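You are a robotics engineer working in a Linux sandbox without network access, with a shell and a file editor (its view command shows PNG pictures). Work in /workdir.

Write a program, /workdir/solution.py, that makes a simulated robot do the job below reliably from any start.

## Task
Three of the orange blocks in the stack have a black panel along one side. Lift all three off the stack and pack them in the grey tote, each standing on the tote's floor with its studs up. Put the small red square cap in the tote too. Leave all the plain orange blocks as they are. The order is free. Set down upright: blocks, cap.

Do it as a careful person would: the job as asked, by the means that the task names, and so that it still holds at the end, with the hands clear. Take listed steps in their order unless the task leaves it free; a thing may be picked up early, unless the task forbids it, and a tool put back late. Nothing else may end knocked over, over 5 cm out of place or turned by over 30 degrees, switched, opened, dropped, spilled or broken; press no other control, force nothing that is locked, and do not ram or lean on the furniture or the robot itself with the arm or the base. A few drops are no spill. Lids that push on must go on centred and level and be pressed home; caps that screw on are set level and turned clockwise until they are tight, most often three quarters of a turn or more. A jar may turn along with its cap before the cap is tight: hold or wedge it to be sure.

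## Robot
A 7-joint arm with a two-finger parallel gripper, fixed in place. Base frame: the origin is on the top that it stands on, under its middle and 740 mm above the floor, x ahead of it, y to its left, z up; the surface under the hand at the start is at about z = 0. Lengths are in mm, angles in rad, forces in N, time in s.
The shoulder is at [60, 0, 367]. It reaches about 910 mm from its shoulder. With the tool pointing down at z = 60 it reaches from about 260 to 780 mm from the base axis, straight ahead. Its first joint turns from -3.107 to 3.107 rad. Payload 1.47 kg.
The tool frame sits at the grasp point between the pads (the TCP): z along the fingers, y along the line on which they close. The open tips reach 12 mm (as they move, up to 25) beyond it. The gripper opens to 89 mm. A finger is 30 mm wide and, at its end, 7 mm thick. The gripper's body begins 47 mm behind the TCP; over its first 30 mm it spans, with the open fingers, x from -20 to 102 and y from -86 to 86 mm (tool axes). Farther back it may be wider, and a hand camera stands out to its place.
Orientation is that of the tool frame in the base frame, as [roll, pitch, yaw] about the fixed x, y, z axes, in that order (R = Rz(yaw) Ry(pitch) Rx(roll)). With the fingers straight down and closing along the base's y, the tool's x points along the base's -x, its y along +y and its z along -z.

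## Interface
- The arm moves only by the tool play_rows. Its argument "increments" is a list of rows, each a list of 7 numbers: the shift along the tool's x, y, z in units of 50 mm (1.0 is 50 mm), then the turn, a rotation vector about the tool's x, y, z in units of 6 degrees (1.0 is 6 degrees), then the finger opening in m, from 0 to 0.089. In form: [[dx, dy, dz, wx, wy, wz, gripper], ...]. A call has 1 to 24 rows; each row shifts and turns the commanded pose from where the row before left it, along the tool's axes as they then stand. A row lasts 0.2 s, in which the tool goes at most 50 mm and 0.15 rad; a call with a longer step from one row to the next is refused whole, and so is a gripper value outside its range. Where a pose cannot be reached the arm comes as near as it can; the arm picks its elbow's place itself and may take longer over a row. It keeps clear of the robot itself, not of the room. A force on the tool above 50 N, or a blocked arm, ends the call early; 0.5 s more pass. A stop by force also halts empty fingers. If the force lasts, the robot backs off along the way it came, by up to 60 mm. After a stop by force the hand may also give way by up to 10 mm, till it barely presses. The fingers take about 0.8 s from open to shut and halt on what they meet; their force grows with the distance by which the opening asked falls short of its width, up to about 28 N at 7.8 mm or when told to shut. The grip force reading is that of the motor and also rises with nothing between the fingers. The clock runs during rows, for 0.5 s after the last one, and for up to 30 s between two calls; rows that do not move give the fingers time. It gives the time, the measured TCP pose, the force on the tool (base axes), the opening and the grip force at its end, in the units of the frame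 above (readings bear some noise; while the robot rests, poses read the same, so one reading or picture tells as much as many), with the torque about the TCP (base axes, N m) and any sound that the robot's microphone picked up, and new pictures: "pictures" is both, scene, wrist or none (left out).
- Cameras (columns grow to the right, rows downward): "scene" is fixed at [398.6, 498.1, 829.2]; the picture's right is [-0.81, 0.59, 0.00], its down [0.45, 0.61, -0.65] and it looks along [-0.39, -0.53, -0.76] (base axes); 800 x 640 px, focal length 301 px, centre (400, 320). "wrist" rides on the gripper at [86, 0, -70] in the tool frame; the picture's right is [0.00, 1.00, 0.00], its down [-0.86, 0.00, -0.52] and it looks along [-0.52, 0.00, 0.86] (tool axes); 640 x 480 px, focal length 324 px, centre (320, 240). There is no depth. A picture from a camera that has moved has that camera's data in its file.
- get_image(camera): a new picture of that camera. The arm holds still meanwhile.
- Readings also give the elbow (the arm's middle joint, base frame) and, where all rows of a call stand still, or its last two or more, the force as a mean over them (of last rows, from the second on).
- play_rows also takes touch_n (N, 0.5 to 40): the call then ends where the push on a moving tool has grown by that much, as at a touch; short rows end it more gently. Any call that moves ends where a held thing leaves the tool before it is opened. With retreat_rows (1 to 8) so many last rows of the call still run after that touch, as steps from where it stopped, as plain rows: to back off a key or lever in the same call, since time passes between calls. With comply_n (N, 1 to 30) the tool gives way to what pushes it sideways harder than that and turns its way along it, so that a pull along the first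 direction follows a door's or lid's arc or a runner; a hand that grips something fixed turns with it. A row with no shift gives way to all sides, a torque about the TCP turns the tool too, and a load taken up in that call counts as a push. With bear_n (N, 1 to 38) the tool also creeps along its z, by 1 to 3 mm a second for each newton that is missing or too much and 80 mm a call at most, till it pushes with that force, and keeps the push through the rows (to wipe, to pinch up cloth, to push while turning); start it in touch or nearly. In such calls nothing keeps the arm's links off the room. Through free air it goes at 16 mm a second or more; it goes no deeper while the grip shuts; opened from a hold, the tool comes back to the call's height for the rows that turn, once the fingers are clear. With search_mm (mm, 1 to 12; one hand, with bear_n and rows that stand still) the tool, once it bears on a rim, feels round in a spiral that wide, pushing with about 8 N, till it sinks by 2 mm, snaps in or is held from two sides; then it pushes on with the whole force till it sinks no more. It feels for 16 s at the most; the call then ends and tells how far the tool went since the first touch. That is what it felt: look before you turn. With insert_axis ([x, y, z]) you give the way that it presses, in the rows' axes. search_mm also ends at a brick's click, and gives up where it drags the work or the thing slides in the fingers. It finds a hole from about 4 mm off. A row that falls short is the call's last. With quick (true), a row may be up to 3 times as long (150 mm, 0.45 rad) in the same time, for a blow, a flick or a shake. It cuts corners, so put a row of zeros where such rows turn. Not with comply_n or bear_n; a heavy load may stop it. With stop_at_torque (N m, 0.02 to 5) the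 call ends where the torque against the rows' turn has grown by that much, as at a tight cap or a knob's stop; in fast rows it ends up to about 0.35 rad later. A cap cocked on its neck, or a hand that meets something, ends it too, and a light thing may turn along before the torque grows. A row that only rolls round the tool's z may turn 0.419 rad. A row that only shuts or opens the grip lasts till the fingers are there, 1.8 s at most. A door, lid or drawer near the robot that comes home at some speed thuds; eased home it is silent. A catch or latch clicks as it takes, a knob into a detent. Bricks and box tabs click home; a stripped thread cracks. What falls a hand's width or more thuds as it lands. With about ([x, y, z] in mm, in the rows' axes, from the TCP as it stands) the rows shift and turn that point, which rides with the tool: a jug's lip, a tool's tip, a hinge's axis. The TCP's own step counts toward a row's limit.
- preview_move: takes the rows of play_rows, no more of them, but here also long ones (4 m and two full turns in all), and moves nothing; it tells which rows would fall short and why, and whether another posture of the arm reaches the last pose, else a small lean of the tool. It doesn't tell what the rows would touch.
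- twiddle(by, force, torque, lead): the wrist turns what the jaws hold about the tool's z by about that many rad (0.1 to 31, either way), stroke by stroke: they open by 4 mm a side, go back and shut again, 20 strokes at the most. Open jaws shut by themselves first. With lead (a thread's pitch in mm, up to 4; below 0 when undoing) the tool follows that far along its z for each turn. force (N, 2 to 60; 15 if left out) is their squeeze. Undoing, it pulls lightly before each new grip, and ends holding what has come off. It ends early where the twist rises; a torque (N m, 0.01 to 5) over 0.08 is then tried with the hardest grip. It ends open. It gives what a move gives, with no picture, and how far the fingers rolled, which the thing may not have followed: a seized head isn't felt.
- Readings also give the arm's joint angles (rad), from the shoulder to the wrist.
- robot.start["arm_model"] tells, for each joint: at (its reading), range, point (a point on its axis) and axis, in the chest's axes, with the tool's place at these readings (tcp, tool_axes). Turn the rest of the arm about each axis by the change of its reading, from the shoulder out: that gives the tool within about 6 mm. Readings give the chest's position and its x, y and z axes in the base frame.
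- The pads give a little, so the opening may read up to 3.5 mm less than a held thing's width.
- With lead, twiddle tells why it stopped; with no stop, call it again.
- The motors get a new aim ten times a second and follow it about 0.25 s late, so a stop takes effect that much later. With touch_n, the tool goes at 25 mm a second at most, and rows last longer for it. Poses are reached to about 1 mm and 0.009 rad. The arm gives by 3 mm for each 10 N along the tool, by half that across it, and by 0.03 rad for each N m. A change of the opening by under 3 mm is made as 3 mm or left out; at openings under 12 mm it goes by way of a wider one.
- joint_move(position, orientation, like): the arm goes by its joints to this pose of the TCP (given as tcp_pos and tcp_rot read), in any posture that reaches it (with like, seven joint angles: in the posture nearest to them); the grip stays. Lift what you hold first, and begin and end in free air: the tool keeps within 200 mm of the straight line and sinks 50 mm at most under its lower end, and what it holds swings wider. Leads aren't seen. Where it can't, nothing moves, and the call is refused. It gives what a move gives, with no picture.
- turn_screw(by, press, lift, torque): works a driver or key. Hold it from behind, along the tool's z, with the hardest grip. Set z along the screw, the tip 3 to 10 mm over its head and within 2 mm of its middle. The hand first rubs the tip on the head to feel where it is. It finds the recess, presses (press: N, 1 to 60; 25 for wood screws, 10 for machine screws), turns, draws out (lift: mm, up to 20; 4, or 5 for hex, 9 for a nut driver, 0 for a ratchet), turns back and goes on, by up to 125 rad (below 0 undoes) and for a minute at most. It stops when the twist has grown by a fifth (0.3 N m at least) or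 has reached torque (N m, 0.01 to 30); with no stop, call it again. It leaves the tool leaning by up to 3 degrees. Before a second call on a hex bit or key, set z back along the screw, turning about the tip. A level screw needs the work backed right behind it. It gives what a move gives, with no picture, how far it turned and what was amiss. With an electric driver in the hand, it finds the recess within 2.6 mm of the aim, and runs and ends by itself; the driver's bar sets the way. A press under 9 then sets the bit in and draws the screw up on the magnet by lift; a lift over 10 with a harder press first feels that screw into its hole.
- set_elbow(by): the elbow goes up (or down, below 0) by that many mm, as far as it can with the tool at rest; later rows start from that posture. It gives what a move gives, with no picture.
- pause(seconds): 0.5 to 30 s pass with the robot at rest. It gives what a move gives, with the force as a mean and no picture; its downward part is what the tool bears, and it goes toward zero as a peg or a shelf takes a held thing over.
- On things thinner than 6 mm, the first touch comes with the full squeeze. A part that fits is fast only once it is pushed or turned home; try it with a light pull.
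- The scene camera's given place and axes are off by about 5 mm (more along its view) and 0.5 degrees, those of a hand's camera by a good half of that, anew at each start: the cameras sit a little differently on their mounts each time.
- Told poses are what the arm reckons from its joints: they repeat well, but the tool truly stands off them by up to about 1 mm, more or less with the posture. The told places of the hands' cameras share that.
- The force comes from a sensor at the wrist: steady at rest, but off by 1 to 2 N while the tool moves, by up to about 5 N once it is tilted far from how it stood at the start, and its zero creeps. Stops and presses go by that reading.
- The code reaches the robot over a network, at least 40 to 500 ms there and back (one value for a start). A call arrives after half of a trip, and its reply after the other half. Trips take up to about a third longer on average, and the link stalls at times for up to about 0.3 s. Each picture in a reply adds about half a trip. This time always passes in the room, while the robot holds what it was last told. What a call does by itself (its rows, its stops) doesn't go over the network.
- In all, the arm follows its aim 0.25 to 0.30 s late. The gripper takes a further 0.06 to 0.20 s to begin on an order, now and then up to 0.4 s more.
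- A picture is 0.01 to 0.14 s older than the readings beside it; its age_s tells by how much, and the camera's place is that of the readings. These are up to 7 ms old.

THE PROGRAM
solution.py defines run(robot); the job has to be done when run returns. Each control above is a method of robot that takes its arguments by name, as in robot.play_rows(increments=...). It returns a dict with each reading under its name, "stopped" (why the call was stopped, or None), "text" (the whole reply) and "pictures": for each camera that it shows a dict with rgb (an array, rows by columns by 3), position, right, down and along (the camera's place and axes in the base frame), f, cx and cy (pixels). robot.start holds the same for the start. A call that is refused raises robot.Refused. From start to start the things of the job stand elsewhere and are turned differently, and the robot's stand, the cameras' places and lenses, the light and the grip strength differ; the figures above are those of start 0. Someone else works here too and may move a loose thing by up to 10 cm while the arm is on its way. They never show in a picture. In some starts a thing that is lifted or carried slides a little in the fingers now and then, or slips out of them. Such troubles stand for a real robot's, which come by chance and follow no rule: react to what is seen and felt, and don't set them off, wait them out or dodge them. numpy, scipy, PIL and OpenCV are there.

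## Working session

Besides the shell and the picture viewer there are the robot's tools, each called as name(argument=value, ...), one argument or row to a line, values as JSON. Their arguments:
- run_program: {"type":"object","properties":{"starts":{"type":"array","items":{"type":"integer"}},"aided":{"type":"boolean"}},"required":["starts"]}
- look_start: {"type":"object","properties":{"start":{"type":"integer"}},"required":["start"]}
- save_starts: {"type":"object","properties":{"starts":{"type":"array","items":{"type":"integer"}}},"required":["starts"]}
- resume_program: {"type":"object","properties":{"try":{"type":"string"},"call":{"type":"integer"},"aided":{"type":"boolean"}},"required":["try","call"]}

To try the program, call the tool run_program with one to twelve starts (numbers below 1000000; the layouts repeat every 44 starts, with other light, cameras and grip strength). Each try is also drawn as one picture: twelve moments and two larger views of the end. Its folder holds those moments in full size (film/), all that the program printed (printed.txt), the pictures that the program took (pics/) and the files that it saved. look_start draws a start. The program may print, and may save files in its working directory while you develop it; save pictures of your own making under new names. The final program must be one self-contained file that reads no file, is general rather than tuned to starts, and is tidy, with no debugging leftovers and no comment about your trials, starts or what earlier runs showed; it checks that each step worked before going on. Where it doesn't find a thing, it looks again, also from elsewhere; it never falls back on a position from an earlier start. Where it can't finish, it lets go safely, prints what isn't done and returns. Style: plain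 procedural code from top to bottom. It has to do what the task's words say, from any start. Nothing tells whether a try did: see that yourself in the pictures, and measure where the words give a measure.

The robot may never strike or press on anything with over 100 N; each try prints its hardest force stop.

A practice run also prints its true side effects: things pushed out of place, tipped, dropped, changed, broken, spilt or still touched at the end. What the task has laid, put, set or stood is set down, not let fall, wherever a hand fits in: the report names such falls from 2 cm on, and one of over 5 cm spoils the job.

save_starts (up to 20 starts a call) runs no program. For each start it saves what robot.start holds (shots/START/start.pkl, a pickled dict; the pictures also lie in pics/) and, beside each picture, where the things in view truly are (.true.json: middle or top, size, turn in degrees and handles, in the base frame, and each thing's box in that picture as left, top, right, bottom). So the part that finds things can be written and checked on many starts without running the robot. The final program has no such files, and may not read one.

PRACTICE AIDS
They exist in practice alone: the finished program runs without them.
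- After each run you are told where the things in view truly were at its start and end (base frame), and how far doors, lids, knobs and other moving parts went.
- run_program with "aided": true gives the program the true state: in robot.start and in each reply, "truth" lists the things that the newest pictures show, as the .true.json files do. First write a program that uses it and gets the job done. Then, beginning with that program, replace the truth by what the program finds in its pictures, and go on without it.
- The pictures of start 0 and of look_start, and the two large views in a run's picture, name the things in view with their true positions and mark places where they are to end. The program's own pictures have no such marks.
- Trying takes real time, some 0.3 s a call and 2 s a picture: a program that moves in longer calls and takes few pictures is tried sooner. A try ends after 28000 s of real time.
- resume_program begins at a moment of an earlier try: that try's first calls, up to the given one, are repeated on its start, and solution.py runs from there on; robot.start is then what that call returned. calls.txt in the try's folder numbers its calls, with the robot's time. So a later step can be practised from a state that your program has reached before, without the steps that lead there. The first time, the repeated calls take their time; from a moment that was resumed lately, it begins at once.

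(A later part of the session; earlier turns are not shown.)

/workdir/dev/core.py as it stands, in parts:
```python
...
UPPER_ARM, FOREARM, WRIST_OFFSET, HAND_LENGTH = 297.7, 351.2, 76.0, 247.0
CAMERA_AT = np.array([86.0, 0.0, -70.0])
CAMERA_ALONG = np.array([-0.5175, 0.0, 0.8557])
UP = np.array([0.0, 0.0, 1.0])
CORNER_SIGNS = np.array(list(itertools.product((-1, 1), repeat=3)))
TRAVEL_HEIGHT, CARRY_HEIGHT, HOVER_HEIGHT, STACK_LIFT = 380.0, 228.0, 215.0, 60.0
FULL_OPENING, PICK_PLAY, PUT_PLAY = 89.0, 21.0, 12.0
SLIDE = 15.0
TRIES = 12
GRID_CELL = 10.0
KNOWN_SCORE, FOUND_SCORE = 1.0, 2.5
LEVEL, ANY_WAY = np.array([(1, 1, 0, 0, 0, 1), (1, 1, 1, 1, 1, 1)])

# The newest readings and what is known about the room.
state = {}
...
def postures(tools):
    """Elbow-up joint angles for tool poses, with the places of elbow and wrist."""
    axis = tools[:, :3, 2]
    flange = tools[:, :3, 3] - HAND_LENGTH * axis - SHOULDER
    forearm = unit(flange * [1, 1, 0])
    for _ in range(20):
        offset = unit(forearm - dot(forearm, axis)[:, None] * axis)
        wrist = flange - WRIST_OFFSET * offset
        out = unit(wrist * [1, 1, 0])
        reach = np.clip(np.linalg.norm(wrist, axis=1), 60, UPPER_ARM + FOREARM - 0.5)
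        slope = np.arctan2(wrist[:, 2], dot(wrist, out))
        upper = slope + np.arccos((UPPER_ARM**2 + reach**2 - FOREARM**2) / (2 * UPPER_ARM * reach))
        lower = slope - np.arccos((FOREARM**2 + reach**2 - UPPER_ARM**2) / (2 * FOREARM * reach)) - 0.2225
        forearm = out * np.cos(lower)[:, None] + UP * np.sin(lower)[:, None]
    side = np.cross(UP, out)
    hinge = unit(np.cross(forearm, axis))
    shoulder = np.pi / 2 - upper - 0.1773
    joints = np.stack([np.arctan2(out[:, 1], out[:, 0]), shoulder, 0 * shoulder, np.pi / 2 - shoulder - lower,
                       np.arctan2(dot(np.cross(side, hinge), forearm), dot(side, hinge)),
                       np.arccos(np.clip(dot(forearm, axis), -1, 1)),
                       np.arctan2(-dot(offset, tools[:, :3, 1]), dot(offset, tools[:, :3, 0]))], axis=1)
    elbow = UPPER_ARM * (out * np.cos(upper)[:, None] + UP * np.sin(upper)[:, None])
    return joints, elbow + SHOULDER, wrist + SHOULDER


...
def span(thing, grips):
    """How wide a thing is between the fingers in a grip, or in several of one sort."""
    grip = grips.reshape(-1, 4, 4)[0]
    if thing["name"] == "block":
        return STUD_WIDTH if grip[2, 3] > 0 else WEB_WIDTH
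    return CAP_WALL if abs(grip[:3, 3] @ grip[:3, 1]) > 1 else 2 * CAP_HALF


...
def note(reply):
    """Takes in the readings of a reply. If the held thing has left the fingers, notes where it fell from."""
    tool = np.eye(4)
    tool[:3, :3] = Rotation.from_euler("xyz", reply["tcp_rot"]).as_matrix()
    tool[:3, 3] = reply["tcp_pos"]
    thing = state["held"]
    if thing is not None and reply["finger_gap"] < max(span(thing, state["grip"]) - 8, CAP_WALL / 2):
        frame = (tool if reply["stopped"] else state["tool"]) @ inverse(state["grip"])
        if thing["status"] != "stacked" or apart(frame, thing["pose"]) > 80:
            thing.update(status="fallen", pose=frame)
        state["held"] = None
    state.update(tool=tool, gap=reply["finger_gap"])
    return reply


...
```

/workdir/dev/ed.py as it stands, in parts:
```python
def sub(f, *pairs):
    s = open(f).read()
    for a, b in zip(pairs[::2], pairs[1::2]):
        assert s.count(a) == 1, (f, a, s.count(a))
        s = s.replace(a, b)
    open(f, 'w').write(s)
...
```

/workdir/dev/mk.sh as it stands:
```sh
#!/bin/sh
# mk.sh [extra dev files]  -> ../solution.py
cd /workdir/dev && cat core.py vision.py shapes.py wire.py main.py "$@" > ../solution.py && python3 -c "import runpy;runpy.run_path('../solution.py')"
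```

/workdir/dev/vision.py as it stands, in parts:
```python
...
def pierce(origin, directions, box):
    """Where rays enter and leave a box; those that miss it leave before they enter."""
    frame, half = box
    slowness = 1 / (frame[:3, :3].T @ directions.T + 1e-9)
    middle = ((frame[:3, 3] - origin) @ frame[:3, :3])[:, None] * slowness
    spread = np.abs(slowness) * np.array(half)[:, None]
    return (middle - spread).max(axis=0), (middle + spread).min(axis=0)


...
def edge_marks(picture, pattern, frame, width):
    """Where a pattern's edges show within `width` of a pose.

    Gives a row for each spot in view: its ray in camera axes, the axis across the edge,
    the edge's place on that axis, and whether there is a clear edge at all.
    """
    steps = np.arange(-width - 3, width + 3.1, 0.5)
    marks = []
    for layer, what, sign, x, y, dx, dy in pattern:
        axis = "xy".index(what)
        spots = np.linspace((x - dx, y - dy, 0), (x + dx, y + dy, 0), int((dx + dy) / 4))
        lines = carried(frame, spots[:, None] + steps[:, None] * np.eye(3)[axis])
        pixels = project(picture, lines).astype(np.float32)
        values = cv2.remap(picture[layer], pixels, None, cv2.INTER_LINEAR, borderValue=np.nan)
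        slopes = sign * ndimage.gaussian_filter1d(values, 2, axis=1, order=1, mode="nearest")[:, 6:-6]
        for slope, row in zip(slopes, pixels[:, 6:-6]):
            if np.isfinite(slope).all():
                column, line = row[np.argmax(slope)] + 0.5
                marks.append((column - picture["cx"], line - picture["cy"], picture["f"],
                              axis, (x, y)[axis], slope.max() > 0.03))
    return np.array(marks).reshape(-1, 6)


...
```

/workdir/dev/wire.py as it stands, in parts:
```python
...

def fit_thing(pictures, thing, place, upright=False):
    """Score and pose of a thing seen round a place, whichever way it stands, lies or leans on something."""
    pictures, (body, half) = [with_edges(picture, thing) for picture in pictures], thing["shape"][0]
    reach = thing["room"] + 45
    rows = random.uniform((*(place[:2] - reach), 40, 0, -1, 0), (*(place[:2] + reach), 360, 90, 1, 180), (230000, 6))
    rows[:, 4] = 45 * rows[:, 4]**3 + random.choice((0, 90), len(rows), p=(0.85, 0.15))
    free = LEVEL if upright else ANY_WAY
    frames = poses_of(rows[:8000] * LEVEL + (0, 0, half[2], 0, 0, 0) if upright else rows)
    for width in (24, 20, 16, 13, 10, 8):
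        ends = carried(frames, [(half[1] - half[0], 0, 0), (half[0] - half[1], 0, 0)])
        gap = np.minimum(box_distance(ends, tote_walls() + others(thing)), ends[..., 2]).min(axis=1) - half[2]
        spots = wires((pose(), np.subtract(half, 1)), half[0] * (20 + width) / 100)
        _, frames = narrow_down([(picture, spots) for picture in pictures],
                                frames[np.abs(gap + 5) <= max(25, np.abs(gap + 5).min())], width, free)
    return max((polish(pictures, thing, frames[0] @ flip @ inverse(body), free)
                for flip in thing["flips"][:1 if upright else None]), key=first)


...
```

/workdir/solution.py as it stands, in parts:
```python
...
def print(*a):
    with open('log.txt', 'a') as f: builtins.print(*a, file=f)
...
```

```bash
cd /workdir/dev && cat main.py
```

```text
# ---------------------------------------------------------------- finding things

def look(robot, target, *view):
    tool = view_pose(target, *view)
    if tool is not None:
        travel(robot, tool)
    return snapshot(robot)


def snapshot(robot):
    return develop(robot.get_image(camera="wrist")["pictures"]["wrist"])


def surveys(robot, fresh=False):
    """Pictures of all the table within reach: those at hand first, then new ones from other places."""
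    if state["survey"] and not fresh:
        yield state["survey"]
    for radius, distance, bearings in ((520, 790, range(-90, 91, 45)), (660, 700, range(80, -81, -40)),
                                       (400, 700, range(-100, 101, 40))):
        spots = [SHOULDER * [1, 1, 0] + radius * turn("z", bearing)[:3, 0] for bearing in bearings]
        state["survey"] = [look(robot, spot, distance) for spot in spots]
        yield state["survey"]


def fit_tote(pictures, guess, *mount_play):
    return fit_edges(pictures, RIM, matches(pictures, RIM, guess, 150, range(-45, 46, 3), 3)[0][1], *mount_play)


def find_tote(robot):
    """Finds the tote. Views of its rim with the camera turned both ways also tell how the camera is mounted."""
    for pictures in surveys(robot):
        guess = matches(pictures, RIM, pose((350, 0, TOTE_HEIGHT)), 750, range(0, 180, 3), 4)[0][1]
        views = [look(robot, guess[:3, 3], *view) for view in ((310, -90), (450, 0), (310, 90))]
        tote, share, mount = fit_tote(views, guess, (2.5, 0.2))
        if share > 0.55:
            state.update(tote=tote, mount=mount, survey=[remounted(picture, mount) for picture in pictures])
            return
    raise RuntimeError("the tote was not found")


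def orange_share(pictures, frame, ys):
    """How orange a band of a block's top is in each of the pictures that show it."""
    points = carried(frame, [[(x, y, 0) for x in range(-70, 71, 10)] for y in ys])
    bands = [sample(picture, "orange", points) for picture in pictures]
    return [np.nanmean(band) for band in bands if np.isfinite(band).mean() > 0.3]


def read_stack(pictures, block):
    """The poses of the stack's top blocks round a known one: the panelled, and the plain."""
    panelled, plain = [], []
    for step in itertools.product(range(-1, 2), range(-7, 8)):
        cell = block @ pose((*(STACK_PITCH * step), 0))
        if min(orange_share(pictures, cell, range(-20, 21, 10)), default=0) < 0.7:
            continue
        sides = [side for side in (cell, cell @ turn("z", 180))
                 if min(orange_share(pictures, side, (36, 40, 44))[:1], default=1) < 0.4]
        (panelled if sides else plain).append(sides[0] if sides else cell)
    return panelled, plain


def stack_scenery(panelled, plain):
    """What stays of the stack: its columns of blocks and the red base under them."""
    shape = [(pose((0, 0, -130)), (*BLOCK_HALF, 130)), (pose(), (STUD_X + 28, 28, STUD_HEIGHT))]
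    tops = plain + [shifted(block, -UP * BLOCK_HEIGHT) for block in panelled]
    base = [(pose((*top[:2, 3], 28), heading(top)), (*(BLOCK_HALF + 36), 30)) for top in tops]
    return ([{"shape": shape, "colour": "orange", "pose": top} for top in tops]
            + [{"shape": base, "colour": "red", "pose": pose()}])


def fit_stacked(picture, guess):
    """The pose of a panelled block on the stack near a guess; None if there is none."""
    score, match = matches([picture], PANEL_TOP, guess, 24, range(-6, 7, 2), 2)[0]
    block, share, _ = max((fit_edges([picture], TOP_EDGES, start) for start in (guess, match)), key=lambda fit: fit[1])
    return block if score > 0.5 and share > 0.8 else None


def find_stack(robot):
    for pictures in surveys(robot):
        guess = matches(pictures, PANEL_TOP, pose((350, 0, STACK_TOP)), 900, range(0, 360, 4), 5)[0][1]
        picture = look(robot, guess[:3, 3], 400)
        block = fit_stacked(picture, guess)
        panelled, plain = ([], []) if block is None else read_stack([picture] + pictures, block)
        if len(panelled) == 3:
            state["things"] += [{**BLOCK, "pose": block, "status": "stacked", "tries": 0} for block in panelled]
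            state["scenery"] += stack_scenery(panelled, plain)
            return
    raise RuntimeError("the three panelled blocks were not found")


def find_plain_blocks():
    """Notes the loose plain blocks, so that they are neither hit nor taken for a fallen one."""
    for place in lumps(state["survey"], BLOCK, SHOULDER, 1100, [55])[:3]:
        score, frame = fit_thing(state["survey"], BLOCK, place)
        if score > KNOWN_SCORE:
            state["scenery"].append({**BLOCK, "pose": frame})


def find_cap(robot):
    for pictures in surveys(robot):
        fits = [fit_thing(pictures, CAP, place, True) for place in lumps(pictures, CAP, SHOULDER, 1000, [55])[:6]]
        for score, frame in sorted(fits, key=first, reverse=True):
            cap = {**CAP, "pose": frame, "status": "standing", "tries": 0}
            if score > KNOWN_SCORE and locate(robot, cap):
                state["things"].append(cap)
                return
    print("The cap was not found.")


def find_bridge():
    """Notes the bridge, whose red bar stands higher than the hand travels."""
    pictures, bar = unexplained(state["survey"], CAP), False
    for height in range(300, 421, 10):
        points = grid(SHOULDER, 1000, height)
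        bar |= np.fmin.reduce([sample(picture, "red", points) for picture in pictures]) > 0.5
    patches, count = ndimage.label(bar, np.ones((3, 3)))
    for spots in (points[patches == label, :2] for label in range(1, count + 1)):
        if len(spots) > 100:
            centre, size, yaw = cv2.minAreaRect(spots.astype(np.float32))
            shape = [(pose(), (*np.maximum(np.divide(size, 2) + 30, 95), 425))]
            state["scenery"].append({"shape": shape, "colour": "red", "pose": pose((*centre, 0), yaw)})


def update_tote(tote):
    """Takes a new pose of the tote; if it has moved, what is in it has moved along."""
    change = tote @ inverse(state["tote"])
    if apart(tote, state["tote"]) > 4 or abs(heading(change)) > 1.5:
        for thing in state["things"]:
            if in_tote(middle(thing)):
                thing["pose"] = change @ thing["pose"]
    state["tote"] = tote


def locate_tote(robot):
    """Measures the tote anew and gives the picture."""
    for distance, aside in ((400, 0), (520, 15), (600, -15)):
        picture = look(robot, state["tote"][:3, 3], distance, 0, aside)
        tote, share, _ = fit_tote([picture], state["tote"])
        if share > 0.4:
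            update_tote(tote)
            return picture
    raise RuntimeError("the tote is not to be found any more")


def panel_shares(pictures, block):
    """For both long sides of a block: how much of a panel there would not be orange; NaN if out of sight."""
    patches = [(x, y, z) for x in range(-60, 61, 20) for y, z in ((40, 1), (52, -25), (52, -65))]
    shares = []
    for side in (block, block @ turn("z", 180)):
        points, values = carried(side, [patches]), []
        for picture in pictures:
            origin = picture["camera"][:3, 3]
            in_sight = depth(origin, points[0] - origin, solid(BLOCK_SHAPE, block)) > 1
            values += list(sample(picture, "orange", points)[0, in_sight])
        shares.append(1 - np.nanmean(values) if np.isfinite(values).sum() > 7 else np.nan)
    return np.array(shares)


def look_round(robot, thing, place):
    """Pictures of a place from four sides."""
    leans = ((35, 10), (0, 35), (-35, 10), (0, -25))
    return [look(robot, place, 200 + 2 * thing["room"], 0, *lean) for lean in leans]


def examine(robot, thing, place):
    """Gives the thing's pose if it is what lies round a place.

    A lying cap is also looked at from its ends, to tell rim from socket. A plain block is noted as scenery.
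    """
    pictures = look_round(robot, thing, place)
    score, frame = fit_thing(pictures, thing, place)
    if score < FOUND_SCORE:
        return None
    if thing["name"] == "block":
        shares = panel_shares(pictures, frame)
        if np.all(shares < 0.3) or (apart(frame, thing["pose"]) > 450 and not np.any(shares > 0.5)):
            state["scenery"].append({**BLOCK, "pose": frame})
            return None
    elif 45 < tilt(frame) < 135:
        out = unit((frame[:3, 3] - SHOULDER) * [1, 1, 0])
        for end in (frame, frame @ turn("x", 180) @ pose((0, 0, CAP_HEIGHT))):
            aside, outward = -50 * end[:3, 2] @ np.cross(UP, out), -70 * end[:3, 2] @ out
            pictures.append(look(robot, end[:3, 3], 300, 0, aside, outward))
        frame = fit_thing(pictures, thing, frame[:3, 3])[1]
    return frame if tilt(frame) > 3 else pose(frame[:3, 3], heading(frame))


def search(robot, thing):
    """Looks for a thing all round where it last was, and then on all the table."""
    spot = middle(thing) * [1, 1, 0]
    nearby = [look(robot, spot, 720, 0, aside) for aside in (-12, 12)]
    for pictures, area in zip(itertools.chain([nearby], surveys(robot, fresh=True)), ((spot, 450), (SHOULDER, 1000))):
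        places = lumps(pictures, thing, *area, range(50, 351, 50))
        for place in sorted(places, key=lambda place: np.linalg.norm((place - spot)[:2]))[:3] + [spot + 200 * UP]:
            frame = examine(robot, thing, place)
            if frame is not None:
                return frame
    return None


def locate(robot, thing):
    """Measures a thing's pose from close by, looking farther round where it has moved or fallen."""
    frame = None
    if thing["status"] == "stacked":
        for aside in (0, 15, -15):
            frame = fit_stacked(look(robot, thing["pose"][:3, 3], 260, 0, aside), thing["pose"])
            if frame is not None:
                break
        else:
            thing["status"] = "fallen"
    elif thing["status"] != "fallen":
        frame = refit([look(robot, middle(thing), 440)], thing, thing["pose"])
    if frame is None:
        frame = search(robot, thing)
    if frame is not None:
        thing["pose"] = frame
    return frame is not None


# ---------------------------------------------------------------- planning

def pick_table(thing, frame, grips):
    """What it costs to take a thing at a pose by each grip, on each of its like sides.

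    A grip like one that has missed costs more, and is ruled out after a second miss.
    """
    rows = []
    for side in (frame @ turn("z", angle) for angle in thing["turns"]):
        tools = side @ grips
        misses = sum((np.linalg.norm((tools - tool)[:, :3, 3], axis=1) < 20) & (tools[:, :3, 2] @ tool[:3, 2] > 0.97)
                     for tool in state["misses"])
        rows.append(grip_costs(thing, side, grips, PICK_PLAY, 36) + 3 * ramp(misses, 0, 1)
                    + np.minimum(strain(shifted(tools, UP * STACK_LIFT)), 4))
    return np.array(rows)


def put_table(thing, goals, grips, lift):
    """What it costs to set a thing down at each of the goals by each grip."""
    return np.array([grip_costs(thing, goal, grips, PUT_PLAY, lift) for goal in goals])


def best_plan(thing, picks, grips, goals, puts):
    """The cheapest way from a pick to a put: (cost, grip, goal)."""
    costs = picks.min(axis=0) + puts.min(axis=0)
    best = np.argmin(costs)
    side = turn("z", thing["turns"][np.argmin(picks[:, best])])
    return costs[best], side @ grips[best], goals[np.argmin(puts[:, best])] @ inverse(side)


def plan_block(block):
    """Chooses a grip and a free slot for a block that leave good slots for those still on the stack."""
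    grips, base = top_grips(block)
    packed = [other["slot"] for other in state["things"] if other["status"] == "packed" and "slot" in other]
    later = [pick_table(other, other["pose"], grips) for other in state["things"]
             if other["status"] == "stacked" and other is not block]
    picks = pick_table(block, block["pose"], grips)
    choices = [(np.inf, None, None)]
    for layout in LAYOUTS:
        if not set(packed) <= set(layout):
            continue
        goals = {slot: slot_poses(state["tote"], slot) for slot in layout if slot not in packed}
        puts = {slot: base + put_table(block, goals[slot], grips, 215) for slot in goals}
        for slot, *rest in itertools.permutations(goals):
            cost, grip, goal = best_plan(block, picks, grips, goals[slot], puts[slot])
            cost += sum(min(best_plan(block, table, grips, goals[other], puts[other])[0], 50)
                        for table, other in zip(later, rest))
            if box_distance(skin(BLOCK_SHAPE, goal), others(block)).min() > 0:
                choices.append((cost + (layout is LAYOUTS[-1]), (grip, goal), slot))
    _, plan, block["slot"] = min(choices, key=first)
    return plan


def plan_cap(cap):
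    """Chooses a grip for the cap and a stud to stand it on."""
    grips, base = top_grips(cap)
    goals = [block["pose"] @ pose((x, 0, CAP_HEIGHT), angle) for block in state["things"]
             if block["status"] == "packed" for x in (-STUD_X, STUD_X) for angle in cap["turns"]]
    if not goals:
        raise RuntimeError("there is no block in the tote to stand the cap on")
    picks, puts = pick_table(cap, cap["pose"], grips), put_table(cap, goals, grips, 110)
    cost, *plan = best_plan(cap, picks, grips, goals, base + puts)
    return plan if np.isfinite(cost) else None


def free_spots(thing):
    """Places amid the known things where the table is bare, with their costs: low for near, roomy and handy ones."""
    points = grid(SHOULDER, 1000, 0)
    boxes = others(thing) + tote_bulk()
    hull = ConvexHull([frame[:2, 3] for frame, _ in others(None) + tote_walls()]).equations
    amid = (points[..., :2] @ hull[:, :2].T + hull[:, 2]).max(axis=-1) < 80
    room = box_distance(points + 40 * UP, boxes)
    colours = np.array([[sample(picture, layer, points) for layer in ("pale", "bright")]
                        for picture in state["survey"]])
    usual = np.nanmedian(colours[:, :, amid & (room > 80)], axis=(0, 2))
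    bare = np.fmin.reduce(np.abs(colours - usual[:, None, None]).max(axis=1)) < 1.6
    clear = GRID_CELL * ndimage.distance_transform_edt(ndimage.median_filter(bare | (room < 80), 5))
    radius, way = (np.linalg.norm((points - centre)[..., :2], axis=-1) for centre in (SHOULDER, middle(thing)))
    costs = (np.where(amid, way / 200, np.inf) + 3 * ramp(room, 150, thing["room"])
             + 3 * ramp(clear, 300, thing["room"]) + 4 * ramp(radius, 580, 780) + 4 * ramp(radius, 380, 280))
    best = costs == ndimage.minimum_filter(costs, 5)
    best[::12, ::12] = True
    return sorted(zip(costs[best], points[best]), key=first)[:8]


def plan_aside(thing, grips, base, rests):
    """Chooses one of the grips, and a free spot where a thing left in one of the rests is easy to take by its top."""
    picks = (base + pick_table(thing, thing["pose"], grips)).ravel()
    handy = np.argsort(picks)[:min(24, np.isfinite(picks).sum())]
    if not len(handy):
        return None
    grips = np.concatenate([turn("z", angle) @ grips for angle in thing["turns"]])[handy]
    next_grips, next_base = top_grips({**thing, "pose": rests[0]})
    choices, boxes = [(np.inf, None)], tote_walls() + others(thing)
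    for (cost, spot), rest, yaw in itertools.product(free_spots(thing), rests, range(0, 360, 20)):
        goal = resting(thing["shape"], rest, spot, yaw)
        room = box_distance(skin(thing["shape"], goal), boxes).min()
        costs = picks[handy] + cost + turned(goal, thing["pose"]) / 2 + 4 * ramp(room, 100, 20)
        if costs.min() < min(choices, key=first)[0]:
            costs += put_table(thing, [goal], grips, 100)[0]
        if costs.min() < min(choices, key=first)[0]:
            costs += min(pick_table(thing, goal, next_grips[next_base < 1.5]).min(), 30)
            choices.append((costs.min(), (grips[np.argmin(costs)], goal)))
    return min(choices, key=first)[1]


def plan_move(thing):
    """A grip and a goal: in the tote if one move gets the thing there, else upright or on its side on the table.

    A tipped block swings part of the way up in the fingers by itself, so the hand turns it by less.
    """
    if upright(thing):
        plan = plan_cap(thing) if thing["name"] == "cap" else plan_block(thing)
        if plan is not None or thing["status"] == "aside":
            return plan
    grips, base = top_grips(thing)
    hinge = grips[0, :3, 1]
    slant = thing["sag"] * min(tilt(thing["pose"]), 90) * unit(np.cross(thing["pose"][2, :3], UP)) @ hinge
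    standing = [nudge(np.append(np.zeros(3), slant * hinge))]
    lying, toppling = ([turn("x", tip) @ turn("z", angle) for angle in thing["turns"]] for tip in (90, 115))
    return (plan_aside(thing, grips, base, standing)
            or plan_aside(thing, *spare_grips(thing), standing)
            or plan_aside(thing, *spare_grips(thing), lying)
            or plan_aside(thing, *spare_grips(thing), toppling))


def route(thing, grip, start, goal):
    """The best path from a tool pose to above a held thing's goal: out from its neighbours, up and over."""
    end = shifted(goal @ grip, UP * ((HOVER_HEIGHT if in_tote(goal[:3, 3]) else 80) - lowest(thing["shape"], goal)))
    load = skin(thing["shape"], inverse(grip))
    boxes = others(thing) + (tote_walls() if in_tote(middle(thing)) else tote_bulk())
    exits = [np.zeros(3)] + [far * turn("z", heading(start @ inverse(grip)) + angle)[:3, 0]
                             for far in (70, 140, 210) for angle in range(0, 360, 30)]
    choices = []
    for height, leave in itertools.product((CARRY_HEIGHT, STACK_TOP + 70), exits):
        via = raised(shifted(start, leave), height + start[2, 3] - carried(start, load)[:, 2].min())
        above = raised(end, height - 15 + end[2, 3] - carried(end, load)[:, 2].min())
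        path = np.array(line(start, via, 25) + arc(via, above) + line(above, end, 25))
        way = np.cumsum(np.linalg.norm(np.diff(path[:, :3, 3], axis=0, prepend=start[None, :3, 3]), axis=1))
        if choices and way[-1] / 100 > min(choices, key=first)[0]:
            continue
        room = np.minimum(box_distance(carried(path, load) - 15 * UP, boxes).min(axis=1),
                          clearance(path, span(thing, grip), boxes))
        lack = np.maximum(np.minimum(way / 10 - 10, 20) - room, 0)
        choices.append((way[-1] / 100 + lack.max() + lack.mean() + min(strain(path).max(), 30), list(path)))
    return min(choices, key=first)[1]


# ---------------------------------------------------------------- handling

def holds(thing):
    return state["held"] is thing


def lifted(tool, height):
    """The tool pose straight above by `height`, or by as much of it as the arm reaches."""
    tools = shifted([tool] * 21, np.linspace(0, max(height, 0), 21)[:, None] * UP)
    return tools[np.argmin(np.append(np.isfinite(strain(tools))[1:], False))]


def let_go(robot, thing):
    """Opens the fingers a little and draws them off a thing."""
    state["held"] = None
    set_fingers(robot, opening(thing, state["grip"], PUT_PLAY))
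    move(robot, state["tool"] @ inverse(state["grip"]) @ drawn_off(thing, state["grip"]), 15)
    move(robot, lifted(state["tool"], max(TOTE_HEIGHT + 70 - state["tool"][2, 3], 30)))


def grasp(robot, thing, grip):
    """Closes the fingers on a thing, unless it has moved or something is in their way.

    Where they barely span it, they feel for it a little to each side.
    """
    state.update(opening=opening(thing, grip, PICK_PLAY), grip=grip)
    tool, near = thing["pose"] @ grip, thing["pose"] @ drawn_off(thing, grip)
    above = lifted(near, 45 + tilt(thing["pose"]) / 5)
    if not travel(robot, above):
        return False
    if thing["status"] in ("standing", "aside"):
        frame = refit([snapshot(robot)], thing, thing["pose"])
        if frame is None or apart(frame, thing["pose"]) > 9:
            return False
    way_in = [above] + line(above, near, 10) + line(near, tool, 10)
    for offset in (0, 2, -2, 4, -4) if state["opening"] == FULL_OPENING else (0,):
        path = list(shifted(way_in, offset * tool[:3, 1]))
        follow(robot, line(state["tool"], path[0], 10) + path[1:], touch_n=4)
        if distance_to(path[-1]) < 8:
            set_fingers(robot, 0)
            if -5 < state["gap"] - span(thing, grip) < 12:
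                state["held"] = thing
                return True
            break
    state["misses"].append(tool)
    set_fingers(robot, opening(thing, grip, PICK_PLAY))
    follow(robot, way_back(path))
    return False


def tote_in_place(picture):
    """Whether what a picture shows of the tote's rim, if anything, is where it should be."""
    if len(edge_marks(picture, RIM, state["tote"], 4)) < 20:
        return True
    tote, share, _ = fit_edges([picture], RIM, state["tote"])
    return share > 0.5 and apart(tote, state["tote"]) < 8


def lower(robot, thing, goal, sunk=SLIDE):
    """Feels a held thing down to a pose, trying a little to each side where it is caught on the way.

    It may have slid down in the fingers by up to `sunk`, and hangs lower still if it was picked up tipped.
    """
    tool, leeway = goal @ state["grip"], sunk + (12 if upright(thing) else 32)
    for offset in ((0, 0), (6, 0), (-6, 0), (0, 6), (0, -6)):
        target = shifted(tool, goal[:3, :2] @ offset)
        if any(offset):
            move(robot, shifted(state["tool"], UP * 12), 6)
            move(robot, shifted(target, UP * (state["tool"][2, 3] - tool[2, 3])), 6)
        touched = not move(robot, shifted(target, -UP * (10 + tilt(goal))), 20, touch_n=4)
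        if not holds(thing):
            return False
        if touched and state["tool"][2, 3] - tool[2, 3] < leeway:
            return True
    move(robot, lifted(state["tool"], TRAVEL_HEIGHT - state["tool"][2, 3]))
    return False


def set_down(robot, thing, goal):
    """Lowers a thing that is held above its goal, and lets go only if it comes to stand there."""
    packing, sunk = in_tote(goal[:3, 3]), SLIDE
    if packing:
        picture, frame = snapshot(robot), state["tool"] @ inverse(state["grip"])
        if not tote_in_place(picture):
            return
        seen = refit([picture], thing, frame, ANY_WAY) if thing["name"] == "cap" else None
        if seen is not None:
            sunk = frame[2, 3] - seen[2, 3]
    if lower(robot, thing, goal, sunk):
        frame = state["tool"] @ inverse(state["grip"])
        thing["status"] = "packed" if packing else "aside" if upright(thing) else "fallen"
        thing["pose"] = shifted(goal, (frame - goal)[:3, 3] * [1, 1, 0])
        let_go(robot, thing)


def carry(robot, thing, path):
    """Takes a held thing along a path; tells whether it came to its end."""
    if holds(thing):
        follow(robot, line(state["tool"], path[0], 48) + path[1:])
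    return holds(thing) and distance_to(path[-1]) < 20


def put_back(robot, thing, path):
    """Returns a held thing along the path that it came by, and leaves it where it was."""
    if carry(robot, thing, way_back(path)) and lower(robot, thing, thing["pose"]):
        let_go(robot, thing)
    if holds(thing):
        raise RuntimeError(f"there is no way to set the {thing['name']} down in its place")


def transfer(robot, thing, grip, goal):
    """Moves a thing to a goal. Where something is in its way, it is put back, and a spot on the table is ruled out."""
    clear = lifted(thing["pose"] @ grip, max(CARRY_HEIGHT - lowest(thing["shape"], thing["pose"]), STACK_LIFT))
    path = route(thing, grip, clear, goal)
    missed_before, thing["missed"] = thing.get("missed"), not grasp(robot, thing, grip)
    if thing["missed"]:
        if missed_before:
            thing["status"] = "fallen"
        return
    move(robot, clear, 12)
    if carry(robot, thing, path):
        set_down(robot, thing, goal)
    if holds(thing):
        put_back(robot, thing, [clear] + path)
        if not in_tote(goal[:3, 3]):
            state["scenery"].append({"shape": thing["shape"], "colour": "grey", "pose": goal})


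def check_packed(robot):
    """Looks into the tote; what doesn't stand where it was set down has to be packed again."""
    pictures = [locate_tote(robot)]
    for thing in state["things"]:
        if thing["status"] == "packed":
            frame = refit(pictures, thing, thing["pose"])
            if frame is None or apart(frame, thing["pose"]) > 5:
                pictures += look_round(robot, thing, middle(thing))
                frame = refit(pictures, thing, thing["pose"], ANY_WAY)
                if frame is None or tilt(frame) > 6 or np.linalg.norm((frame - thing["pose"])[:3, 3]) > 12:
                    thing["status"] = "fallen"
                else:
                    thing["pose"] = pose((*frame[:2, 3], thing["pose"][2, 3]), heading(frame))


def next_thing():
    """Loose blocks first, then the stack from its front, the farthest first, and the cap last."""
    def rank(thing):
        if thing["status"] != "stacked":
            return 2 if thing["name"] == "cap" else 0, -middle(thing)[2]
        ahead = sum((inverse(thing["pose"]) @ other["pose"])[1, 3] > BLOCK_HALF[1]
                    for other in state["things"] if other["status"] == "stacked")
        return 1, ahead, -np.linalg.norm(middle(thing) - SHOULDER)

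    return min((thing for thing in state["things"] if thing["status"] != "packed" and thing["tries"] < TRIES),
               key=rank, default=None)


def withdraw(robot):
    """Sets down what is still held on whatever is under it, and takes the hand up."""
    if state["held"] is not None:
        move(robot, shifted(state["tool"], UP * (60 - state["tool"][2, 3])), 20, touch_n=4)
        let_go(robot, state["held"])
    move(robot, raised(state["tool"], TRAVEL_HEIGHT))


def run(robot):
    state.update(opening=FULL_OPENING, mount=np.eye(4), held=None, tote=None, survey=[], things=[], misses=[],
                 scenery=[{"shape": STAND_SHAPE, "colour": "grey", "pose": pose()}])
    note(robot.start)
    try:
        find_tote(robot)
        find_stack(robot)
        find_plain_blocks()
        find_cap(robot)
        find_bridge()
        while (thing := next_thing()) is not None:
            plan = locate(robot, thing) and plan_move(thing)
            thing["tries"] += 1 if plan else TRIES // 3
            if plan:
                transfer(robot, thing, *plan)
                set_fingers(robot, FULL_OPENING)
                check_packed(robot)
    except (RuntimeError, robot.Refused) as reason:
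        print("Stopped:", reason)
    withdraw(robot)
    packed = [thing["name"] for thing in state["things"] if thing["status"] == "packed"]
    if packed.count("block") < 3:
        print(f"Not done: {3 - packed.count('block')} of the panelled blocks not standing in the tote.")
    if "cap" not in packed:
        print("Not done: the cap is not standing in the tote.")
    if len(packed) == 4:
        print("Done: the three panelled blocks and the cap stand in the tote.")
```

```bash
cd /workdir/dev && cat trace.py show.sh log.sh ed.py
```

```text
# ---- dev tracing (never part of the final file)
import builtins, pickle, time as _time, functools, copy
_shots = []; np.set_printoptions(suppress=True)
def print(*a):
    with open('log.txt', 'a') as f: builtins.print(*a, file=f)
def _s(v):
    if isinstance(v, np.ndarray) and v.shape == (4, 4): return f"<{v[0,3]:.1f} {v[1,3]:.1f} {v[2,3]:.1f} h{heading(v):.1f} t{tilt(v):.0f}>"
    if isinstance(v, np.ndarray): return str(v.round(1)) if v.size < 8 else f'arr{v.shape}'
    if isinstance(v, dict): return f"{v['name']}:{v.get('status')}{_s(v.get('pose'))}" if 'name' in v else f"pic{v.get('n','')}"
    if isinstance(v, (list, tuple)): return '[' + ' '.join(map(_s, v)) + ']' if len(v) < 6 else f'list{len(v)}'
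    if isinstance(v, (float, np.floating)): return f'{v:.2f}'
    return '' if hasattr(v, 'play_rows') else str(v)
def _trace(name):
    f = globals()[name]
    def g(*a, **k):
        t = _time.process_time(); before = ' '.join(map(_s, a)); r = f(*a, **k)
        print(f"{state.get('clock',0):.0f} c{state.get('calls',0)} {name}({before}) -> {_s(r)} gap {state['gap']} [{_time.process_time()-t:.1f}s]"); return r
    globals()[name] = g
for _n in 'fit_tote fit_stacked fit_thing refit plan_move grasp lower tote_in_place locate panel_shares'.split():
    if _n in globals(): _trace(_n)
_follow = follow
def follow(robot, path, **k):
    ok = _follow(robot, path, **k)
    if not ok and 'touch_n' not in k: print('   SHORT', state['calls'], _s(state['tool']), 'goal', _s(path[-1]), state['joints'])
    return ok
_note = note
def note(reply):
    state['joints'] = np.array(reply['joint angles']); state['clock'] = reply['clock']; state['calls'] = state.get('calls', -1) + 1
    if reply.get('stopped') or 'heard' in reply['text']: print('   STOP', state['calls'], reply['tcp_pos'], reply['finger_gap'], reply['wrist_force'], (reply.get('stopped') or '')[:70], [l for l in reply['text'].split('\n') if 'heard' in l])
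    return _note(reply)
def snapshot(robot):
    r = robot.get_image(camera="wrist"); state['calls'] += 1
    _shots.append((r, copy.deepcopy({k: v for k, v in state.items() if k != 'survey'})))
    state['truth'] = r.get('truth') or []
    return {**develop(r["pictures"]["wrist"]), 'n': len(_shots) - 1}
_examine = examine
def examine(robot, thing, place):
    f = _examine(robot, thing, place)
    T = [t for t in state['truth'] if t['name'] == ('cap marker' if thing['name'] == 'cap' else 'star block')]
    c = None if f is None else carried(f, [(0, 0, -47 if thing['name'] == 'cap' else -38.2)])[0]
    t = min(T, key=lambda t: np.linalg.norm(t['centre'] - (place if c is None else c)), default=None)
    print('   EXAM', thing['name'], _s(place), 'got', _s(c), f is not None and round(tilt(f)), 'true', t and (t['centre'], t['tilt']))
    return f
_run = run
def run(robot):
    try: _run(robot)
    finally:
        print('END', [_s(t) + f" x{t.get('tries')}" for t in state['things']])
        for r, _ in _shots: r['pictures']['wrist'].pop('rgb')
        pickle.dump(_shots, open('shots.pkl', 'wb'))
_sf = set_fingers
def set_fingers(robot, opening):
    _sf(robot, opening)
    if opening == 0: print('   SHUT', state['calls'], state['gap'])
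#!/bin/sh
# brief log of a run folder pattern
for d in /workdir/runs/$1; do echo "== $(basename $d)"; grep -E "DROP|EXAM|SHORT|left the tool|plan_move.*-> None|(lower|grasp|locate|place).*-> False|Stopped|Not done|not found" $d/log.txt | awk '/left the tool/{print;skip=1;next} skip&&/SHORT/{skip=0;next} {skip=0;print}' | sed -e 's/\[pic[^]]*\]//' -e 's/ gap.*//' -e 's/\.[0-9]\b//g' -e 's/ \[[^[]*stopped in.*left the tool.*/ LEFT/' -e 's/\(SHORT.*>\) \[.*/\1/' -e 's/EXAM \([a-z]*\) \[[^]]*\] got \[[^]]*\]/EXAM \1/' -e 's/\(DROP [a-z]*\).*/\1/' -e 's/^ *//' | cut -c1-${2:-120} | uniq | head -${3:-14}; done
#!/bin/sh
grep -vE "fit_tote|refit|panel_sh|fit_thing|fit_stacked|locate\(|tote_in_pl" /workdir/runs/$1/log.txt | sed -e 's/\.[0-9]\b//g' -e 's/the force on the tool changed by as much as was as.*\[/touch [/' | cut -c1-${2:-150}
def sub(f, *pairs):
    s = open(f).read()
    for a, b in zip(pairs[::2], pairs[1::2]):
        assert s.count(a) == 1, (f, a, s.count(a))
        s = s.replace(a, b)
    open(f, 'w').write(s)
def func(f, name, new):
    import re
    s = open(f).read()
    m = re.search(r'^def ' + name + r'\(.*?(?=\n\n\n|\n?\Z)', s, re.S | re.M)
    s = s[:m.start()] + new.strip('\n') + s[m.end():] if new else s[:m.start()] + s[m.end() + 3:]
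    open(f, 'w').write(s)
```

```bash
cd /workdir/dev && for f in core vision shapes wire main; do cp $f.py ${f}_v5.py; done && cat > tidy1.py <<'EOF'
from ed import sub
import re
sub('core.py',
    'def set_fingers(robot, opening):\n    state["opening"] = opening', 'def set_fingers(robot, gap):\n    state["opening"] = gap',
    '''        upper = slope + np.arccos((UPPER_ARM**2 + reach**2 - FOREARM**2) / (2 * UPPER_ARM * reach))
        lower = slope - np.arccos((FOREARM**2 + reach**2 - UPPER_ARM**2) / (2 * FOREARM * reach)) - 0.2225
        forearm = out * np.cos(lower)[:, None] + UP * np.sin(lower)[:, None]''',
    '''        rise = slope + np.arccos((UPPER_ARM**2 + reach**2 - FOREARM**2) / (2 * UPPER_ARM * reach))
        fall = slope - np.arccos((FOREARM**2 + reach**2 - UPPER_ARM**2) / (2 * FOREARM * reach)) - FOREARM_CRANK
        forearm = out * np.cos(fall)[:, None] + UP * np.sin(fall)[:, None]''',
    'shoulder = np.pi / 2 - upper - 0.1773', 'shoulder = np.pi / 2 - rise - UPPER_ARM_CRANK',
    'np.pi / 2 - shoulder - lower,', 'np.pi / 2 - shoulder - fall,',
    'np.cos(upper)[:, None] + UP * np.sin(upper)[:, None])', 'np.cos(rise)[:, None] + UP * np.sin(rise)[:, None])',
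    'CAMERA_AT = np', 'UPPER_ARM_CRANK, FOREARM_CRANK = 0.1773, 0.2225\nCAMERA_AT = np',
    '''            thing.update(status="fallen", pose=frame)
        state["held"] = None
''', '''            thing.update(status="fallen", pose=frame)
        state["held"] = None
        print(f"The {thing['name']} has slipped out of the fingers.")
''',
    '''TRAVEL_HEIGHT, CARRY_HEIGHT, HOVER_HEIGHT, STACK_LIFT = 380.0, 228.0, 215.0, 60.0
FULL_OPENING, PICK_PLAY, PUT_PLAY = 89.0, 21.0, 12.0
SLIDE = 15.0
TRIES = 12
GRID_CELL = 10.0
KNOWN_SCORE, FOUND_SCORE = 1.0, 2.5
LEVEL, ANY_WAY = np.array([(1, 1, 0, 0, 0, 1), (1, 1, 1, 1, 1, 1)])
''', '''
TRAVEL_HEIGHT, CARRY_HEIGHT, HOVER_HEIGHT, STACK_LIFT = 380.0, 228.0, 215.0, 60.0
FULL_OPENING, PICK_PLAY, PUT_PLAY = 89.0, 21.0, 12.0
SLIDE = 15.0  # how far a held thing may have sunk in the fingers
TRIES = 12  # moves of one thing before it is given up
GRID_CELL = 10.0
KNOWN_SCORE, FOUND_SCORE = 1.0, 2.5  # edge scores that confirm an expected pose, and a new one
LEVEL, ANY_WAY = np.array([(1, 1, 0, 0, 0, 1), (1, 1, 1, 1, 1, 1)])  # ways in which a fitted pose is free
''')
sub('vision.py',
    '''    middle = ((frame[:3, 3] - origin) @ frame[:3, :3])[:, None] * slowness''', '''    halfway = ((frame[:3, 3] - origin) @ frame[:3, :3])[:, None] * slowness''',
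    '(middle - spread).max(axis=0), (middle + spread).min(axis=0)', '(halfway - spread).max(axis=0), (halfway + spread).min(axis=0)',
    '''        for slope, row in zip(slopes, pixels[:, 6:-6]):
            if np.isfinite(slope).all():
                column, line = row[np.argmax(slope)] + 0.5
                marks.append((column - picture["cx"], line - picture["cy"], picture["f"],''',
    '''        for slope, track in zip(slopes, pixels[:, 6:-6]):
            if np.isfinite(slope).all():
                column, row = track[np.argmax(slope)] + 0.5
                marks.append((column - picture["cx"], row - picture["cy"], picture["f"],''')
sub('wire.py', 'def fit_thing(pictures, thing, place, upright=False):', 'def fit_thing(pictures, thing, place, standing=False):',
    'free = LEVEL if upright else ANY_WAY', 'free = LEVEL if standing else ANY_WAY',
    '0, 0, 0) if upright else rows)', '0, 0, 0) if standing else rows)',
    '[:1 if upright else None]', '[:1 if standing else None]')
# the function span() becomes grip_width(), so that parameters called span shadow nothing
for f in ('core.py', 'main.py'):
    s = open(f).read()
    s = re.sub(r'\bspan\(thing', 'grip_width(thing', s)
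    open(f, 'w').write(s)
sub('main.py', 'except (RuntimeError, robot.Refused) as reason:', 'except (RuntimeError, ValueError, robot.Refused) as reason:')
EOF
python3 tidy1.py && ./mk.sh && cd .. && awk 'length>120{print FILENAME": "FNR": "length}' solution.py; python3 -m pyflakes solution.py 2>&1 | head; python3 - <<'EOF'
import ast,collections
src=open('/workdir/solution.py').read(); t=ast.parse(src)
top=set()
for n in t.body:
    if isinstance(n,ast.FunctionDef): top.add(n.name)
    elif isinstance(n,ast.Assign):
        for x in ast.walk(n.targets[0]):
            if isinstance(x,ast.Name): top.add(x.id)
    elif isinstance(n,(ast.Import,ast.ImportFrom)):
        for a in n.names: top.add(a.asname or a.name)
loads=collections.Counter(x.id for x in ast.walk(t) if isinstance(x,ast.Name) and isinstance(x.ctx,ast.Load))
print('unused top',[n for n in top if not loads[n]])
for f in ast.walk(t):
    if isinstance(f,ast.FunctionDef):
        args={a.arg for a in f.args.args}
        st={x.id for x in ast.walk(f) if isinstance(x,ast.Name) and isinstance(x.ctx,ast.Store)}
        ld={x.id for x in ast.walk(f) if isinstance(x,ast.Name) and isinstance(x.ctx,ast.Load)}
        if (args|st)-ld-{'_'}: print('unused in',f.name,(args|st)-ld-{'_'})
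        if (args|st)&top: print('shadow in',f.name,(args|st)&top)
EOF
```

```text
python3.13: No module named pyflakes
unused top ['run']
```

run_program(
  starts=[103,104,105,106,107,108],
)

```text
start 103: the program ran to its end; ended at 682 s after 287 calls; force stops 0; side effects: none; picture: runs/042_start103/film.png
truly, at the start (base frame, mm): star block middle [735.0, 264.0, 222.0], turned 132.0 degrees; crate top [370.0, 569.0, 4.0], turned -92.0 degrees; star block middle [584.0, 127.0, 222.0], turned 132.0 degrees; star block middle [653.0, 50.0, 222.0], turned 132.0 degrees; cap marker middle [293.0, 60.0, 47.0], turned -156.0 degrees; grey tote middle [370.0, 569.0, 90.0], turned -92.0 degrees
truly, at the end (base frame, mm): star block middle [435.0, 629.0, 68.0], turned 178.0 degrees; crate top [370.0, 569.0, 4.0], turned -92.0 degrees; star block middle [376.0, 454.0, 68.0], turned 88.0 degrees; star block middle [310.0, 631.0, 68.0], turned 178.0 degrees; cap marker middle [308.0, 580.0, 153.0], turned -2.0 degrees; grey tote middle [370.0, 569.0, 90.0], turned -92.0 degrees
The block has slipped out of the fingers.
The block has slipped out of the fingers.
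The block has slipped out of the fingers.
Done: the three panelled blocks and the cap stand in the tote.

start 104: the program ran to its end; ended at 312 s after 126 calls; force stops 0; side effects: none; picture: runs/042_start104/film.png
truly, at the start (base frame, mm): star block middle [707.0, -333.0, 222.0], turned 87.0 degrees; crate top [389.0, 213.0, 4.0], turned 23.0 degrees; star block middle [502.0, -323.0, 222.0], turned 87.0 degrees; star block middle [498.0, -426.0, 222.0], turned 87.0 degrees; cap marker middle [276.0, -127.0, 47.0], turned 93.0 degrees; block middle [503.0, -323.0, 121.0], turned 87.0 degrees; block middle [498.0, -426.0, 121.0], turned 87.0 degrees
truly, at the end (base frame, mm): star block middle [290.0, 160.0, 68.0], turned 22.0 degrees; crate top [389.0, 213.0, 4.0], turned 23.0 degrees; star block middle [423.0, 294.0, 68.0], turned -67.0 degrees; star block middle [469.0, 181.0, 68.0], turned 113.0 degrees; cap marker middle [423.0, 161.0, 153.0], turned 113.0 degrees; grey tote middle [389.0, 213.0, 90.0], turned 23.0 degrees
Done: the three panelled blocks and the cap stand in the tote.

start 105: the program ran to its end; ended at 239 s after 98 calls; force stops 0; side effects: none; picture: runs/042_start105/film.png
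truly, at the start (base frame, mm): star block middle [633.0, 606.0, 222.0], turned 177.0 degrees; crate top [96.0, 430.0, 4.0], turned 93.0 degrees; star block middle [623.0, 402.0, 222.0], turned 177.0 degrees; star block middle [726.0, 397.0, 222.0], turned 177.0 degrees; cap marker middle [320.0, -65.0, 47.0], turned -71.0 degrees; grey tote middle [96.0, 430.0, 90.0], turned 93.0 degrees
truly, at the end (base frame, mm): star block middle [35.0, 365.0, 68.0], turned 3.0 degrees; crate top [96.0, 430.0, 4.0], turned 93.0 degrees; star block middle [80.0, 540.0, 68.0], turned -87.0 degrees; star block middle [161.0, 371.0, 68.0], turned -177.0 degrees; cap marker middle [162.0, 321.0, 153.0], turned 2.0 degrees; grey tote middle [96.0, 430.0, 90.0], turned 93.0 degrees
Done: the three panelled blocks and the cap stand in the tote.

start 106: the program ran to its end; ended at 262 s after 109 calls; force stops 0; side effects: none; picture: runs/042_start106/film.png
truly, at the start (base frame, mm): star block middle [94.0, 533.0, 222.0], turned -93.0 degrees; crate top [425.0, -161.0, 4.0], turned -36.0 degrees; star block middle [298.0, 523.0, 222.0], turned -93.0 degrees; star block middle [303.0, 626.0, 222.0], turned -93.0 degrees; cap marker middle [749.0, 303.0, 47.0], turned -14.0 degrees; block middle [298.0, 523.0, 121.0], turned -93.0 degrees; block middle [97.0, 636.0, 222.0], turned -93.0 degrees; block middle [93.0, 533.0, 121.0], turned -93.0 degrees; block middle [307.0, 729.0, 222.0], turned -93.0 degrees
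truly, at the end (base frame, mm): star block middle [412.0, -73.0, 68.0], turned 54.0 degrees; crate top [425.0, -161.0, 4.0], turned -36.0 degrees; star block middle [339.0, -174.0, 68.0], turned -125.0 degrees; star block middle [511.0, -232.0, 68.0], turned 144.0 degrees; cap marker middle [483.0, -273.0, 153.0], turned 144.0 degrees; grey tote middle [425.0, -161.0, 90.0], turned -36.0 degrees
Done: the three panelled blocks and the cap stand in the tote.

start 107: the program ran to its end; ended at 506 s after 188 calls; force stops 0; side effects: none; picture: runs/042_start107/film.png
truly, at the start (base frame, mm): star block middle [807.0, -333.0, 222.0], turned 87.0 degrees; crate top [507.0, 371.0, 4.0], turned 61.0 degrees; star block middle [602.0, -323.0, 222.0], turned 87.0 degrees; star block middle [598.0, -426.0, 222.0], turned 87.0 degrees; cap marker middle [273.0, -330.0, 47.0], turned 70.0 degrees; block middle [593.0, -529.0, 222.0], turned 87.0 degrees
truly, at the end (base frame, mm): star block middle [445.0, 280.0, 68.0], turned -119.0 degrees; crate top [507.0, 371.0, 4.0], turned 61.0 degrees; star block middle [483.0, 456.0, 68.0], turned -29.0 degrees; star block middle [591.0, 395.0, 68.0], turned 151.0 degrees; cap marker middle [565.0, 351.0, 153.0], turned 151.0 degrees; grey tote middle [507.0, 371.0, 90.0], turned 61.0 degrees
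The block has slipped out of the fingers.
The block has slipped out of the fingers.
The block has slipped out of the fingers.
The block has slipped out of the fingers.
Done: the three panelled blocks and the cap stand in the tote.

start 108: the program ran to its end; ended at 230 s after 94 calls; force stops 0; side effects: none; picture: runs/042_start108/film.png
truly, at the start (base frame, mm): star block middle [144.0, 533.0, 222.0], turned -93.0 degrees; crate top [484.0, 70.0, 4.0], turned 140.0 degrees; star block middle [348.0, 523.0, 222.0], turned -93.0 degrees; star block middle [353.0, 626.0, 222.0], turned -93.0 degrees; cap marker middle [670.0, 420.0, 47.0], turned -130.0 degrees; grey tote middle [484.0, 70.0, 90.0], turned 140.0 degrees
truly, at the end (base frame, mm): star block middle [492.0, -16.0, 68.0], turned -130.0 degrees; star block middle [570.0, 76.0, 68.0], turned 50.0 degrees; star block middle [392.0, 135.0, 68.0], turned -40.0 degrees; cap marker middle [425.0, 173.0, 153.0], turned 49.0 degrees; grey tote middle [484.0, 70.0, 90.0], turned 140.0 degrees
Done: the three panelled blocks and the cap stand in the tote.
```

```bash
cd /workdir/runs && ls 042_start107; grep -n -i -E "left the tool|thud" 042_start107/calls.txt 042_start103/calls.txt | cut -c1-260; head -5 042_start107/calls.txt | cut -c1-200
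```

```text
calls.txt
film
film.png
pics
printed.txt
solution.py
1 3.2 s joint_move
2 3.5 s get_image
3 6.4 s joint_move
4 6.7 s get_image
5 9.6 s joint_move
```

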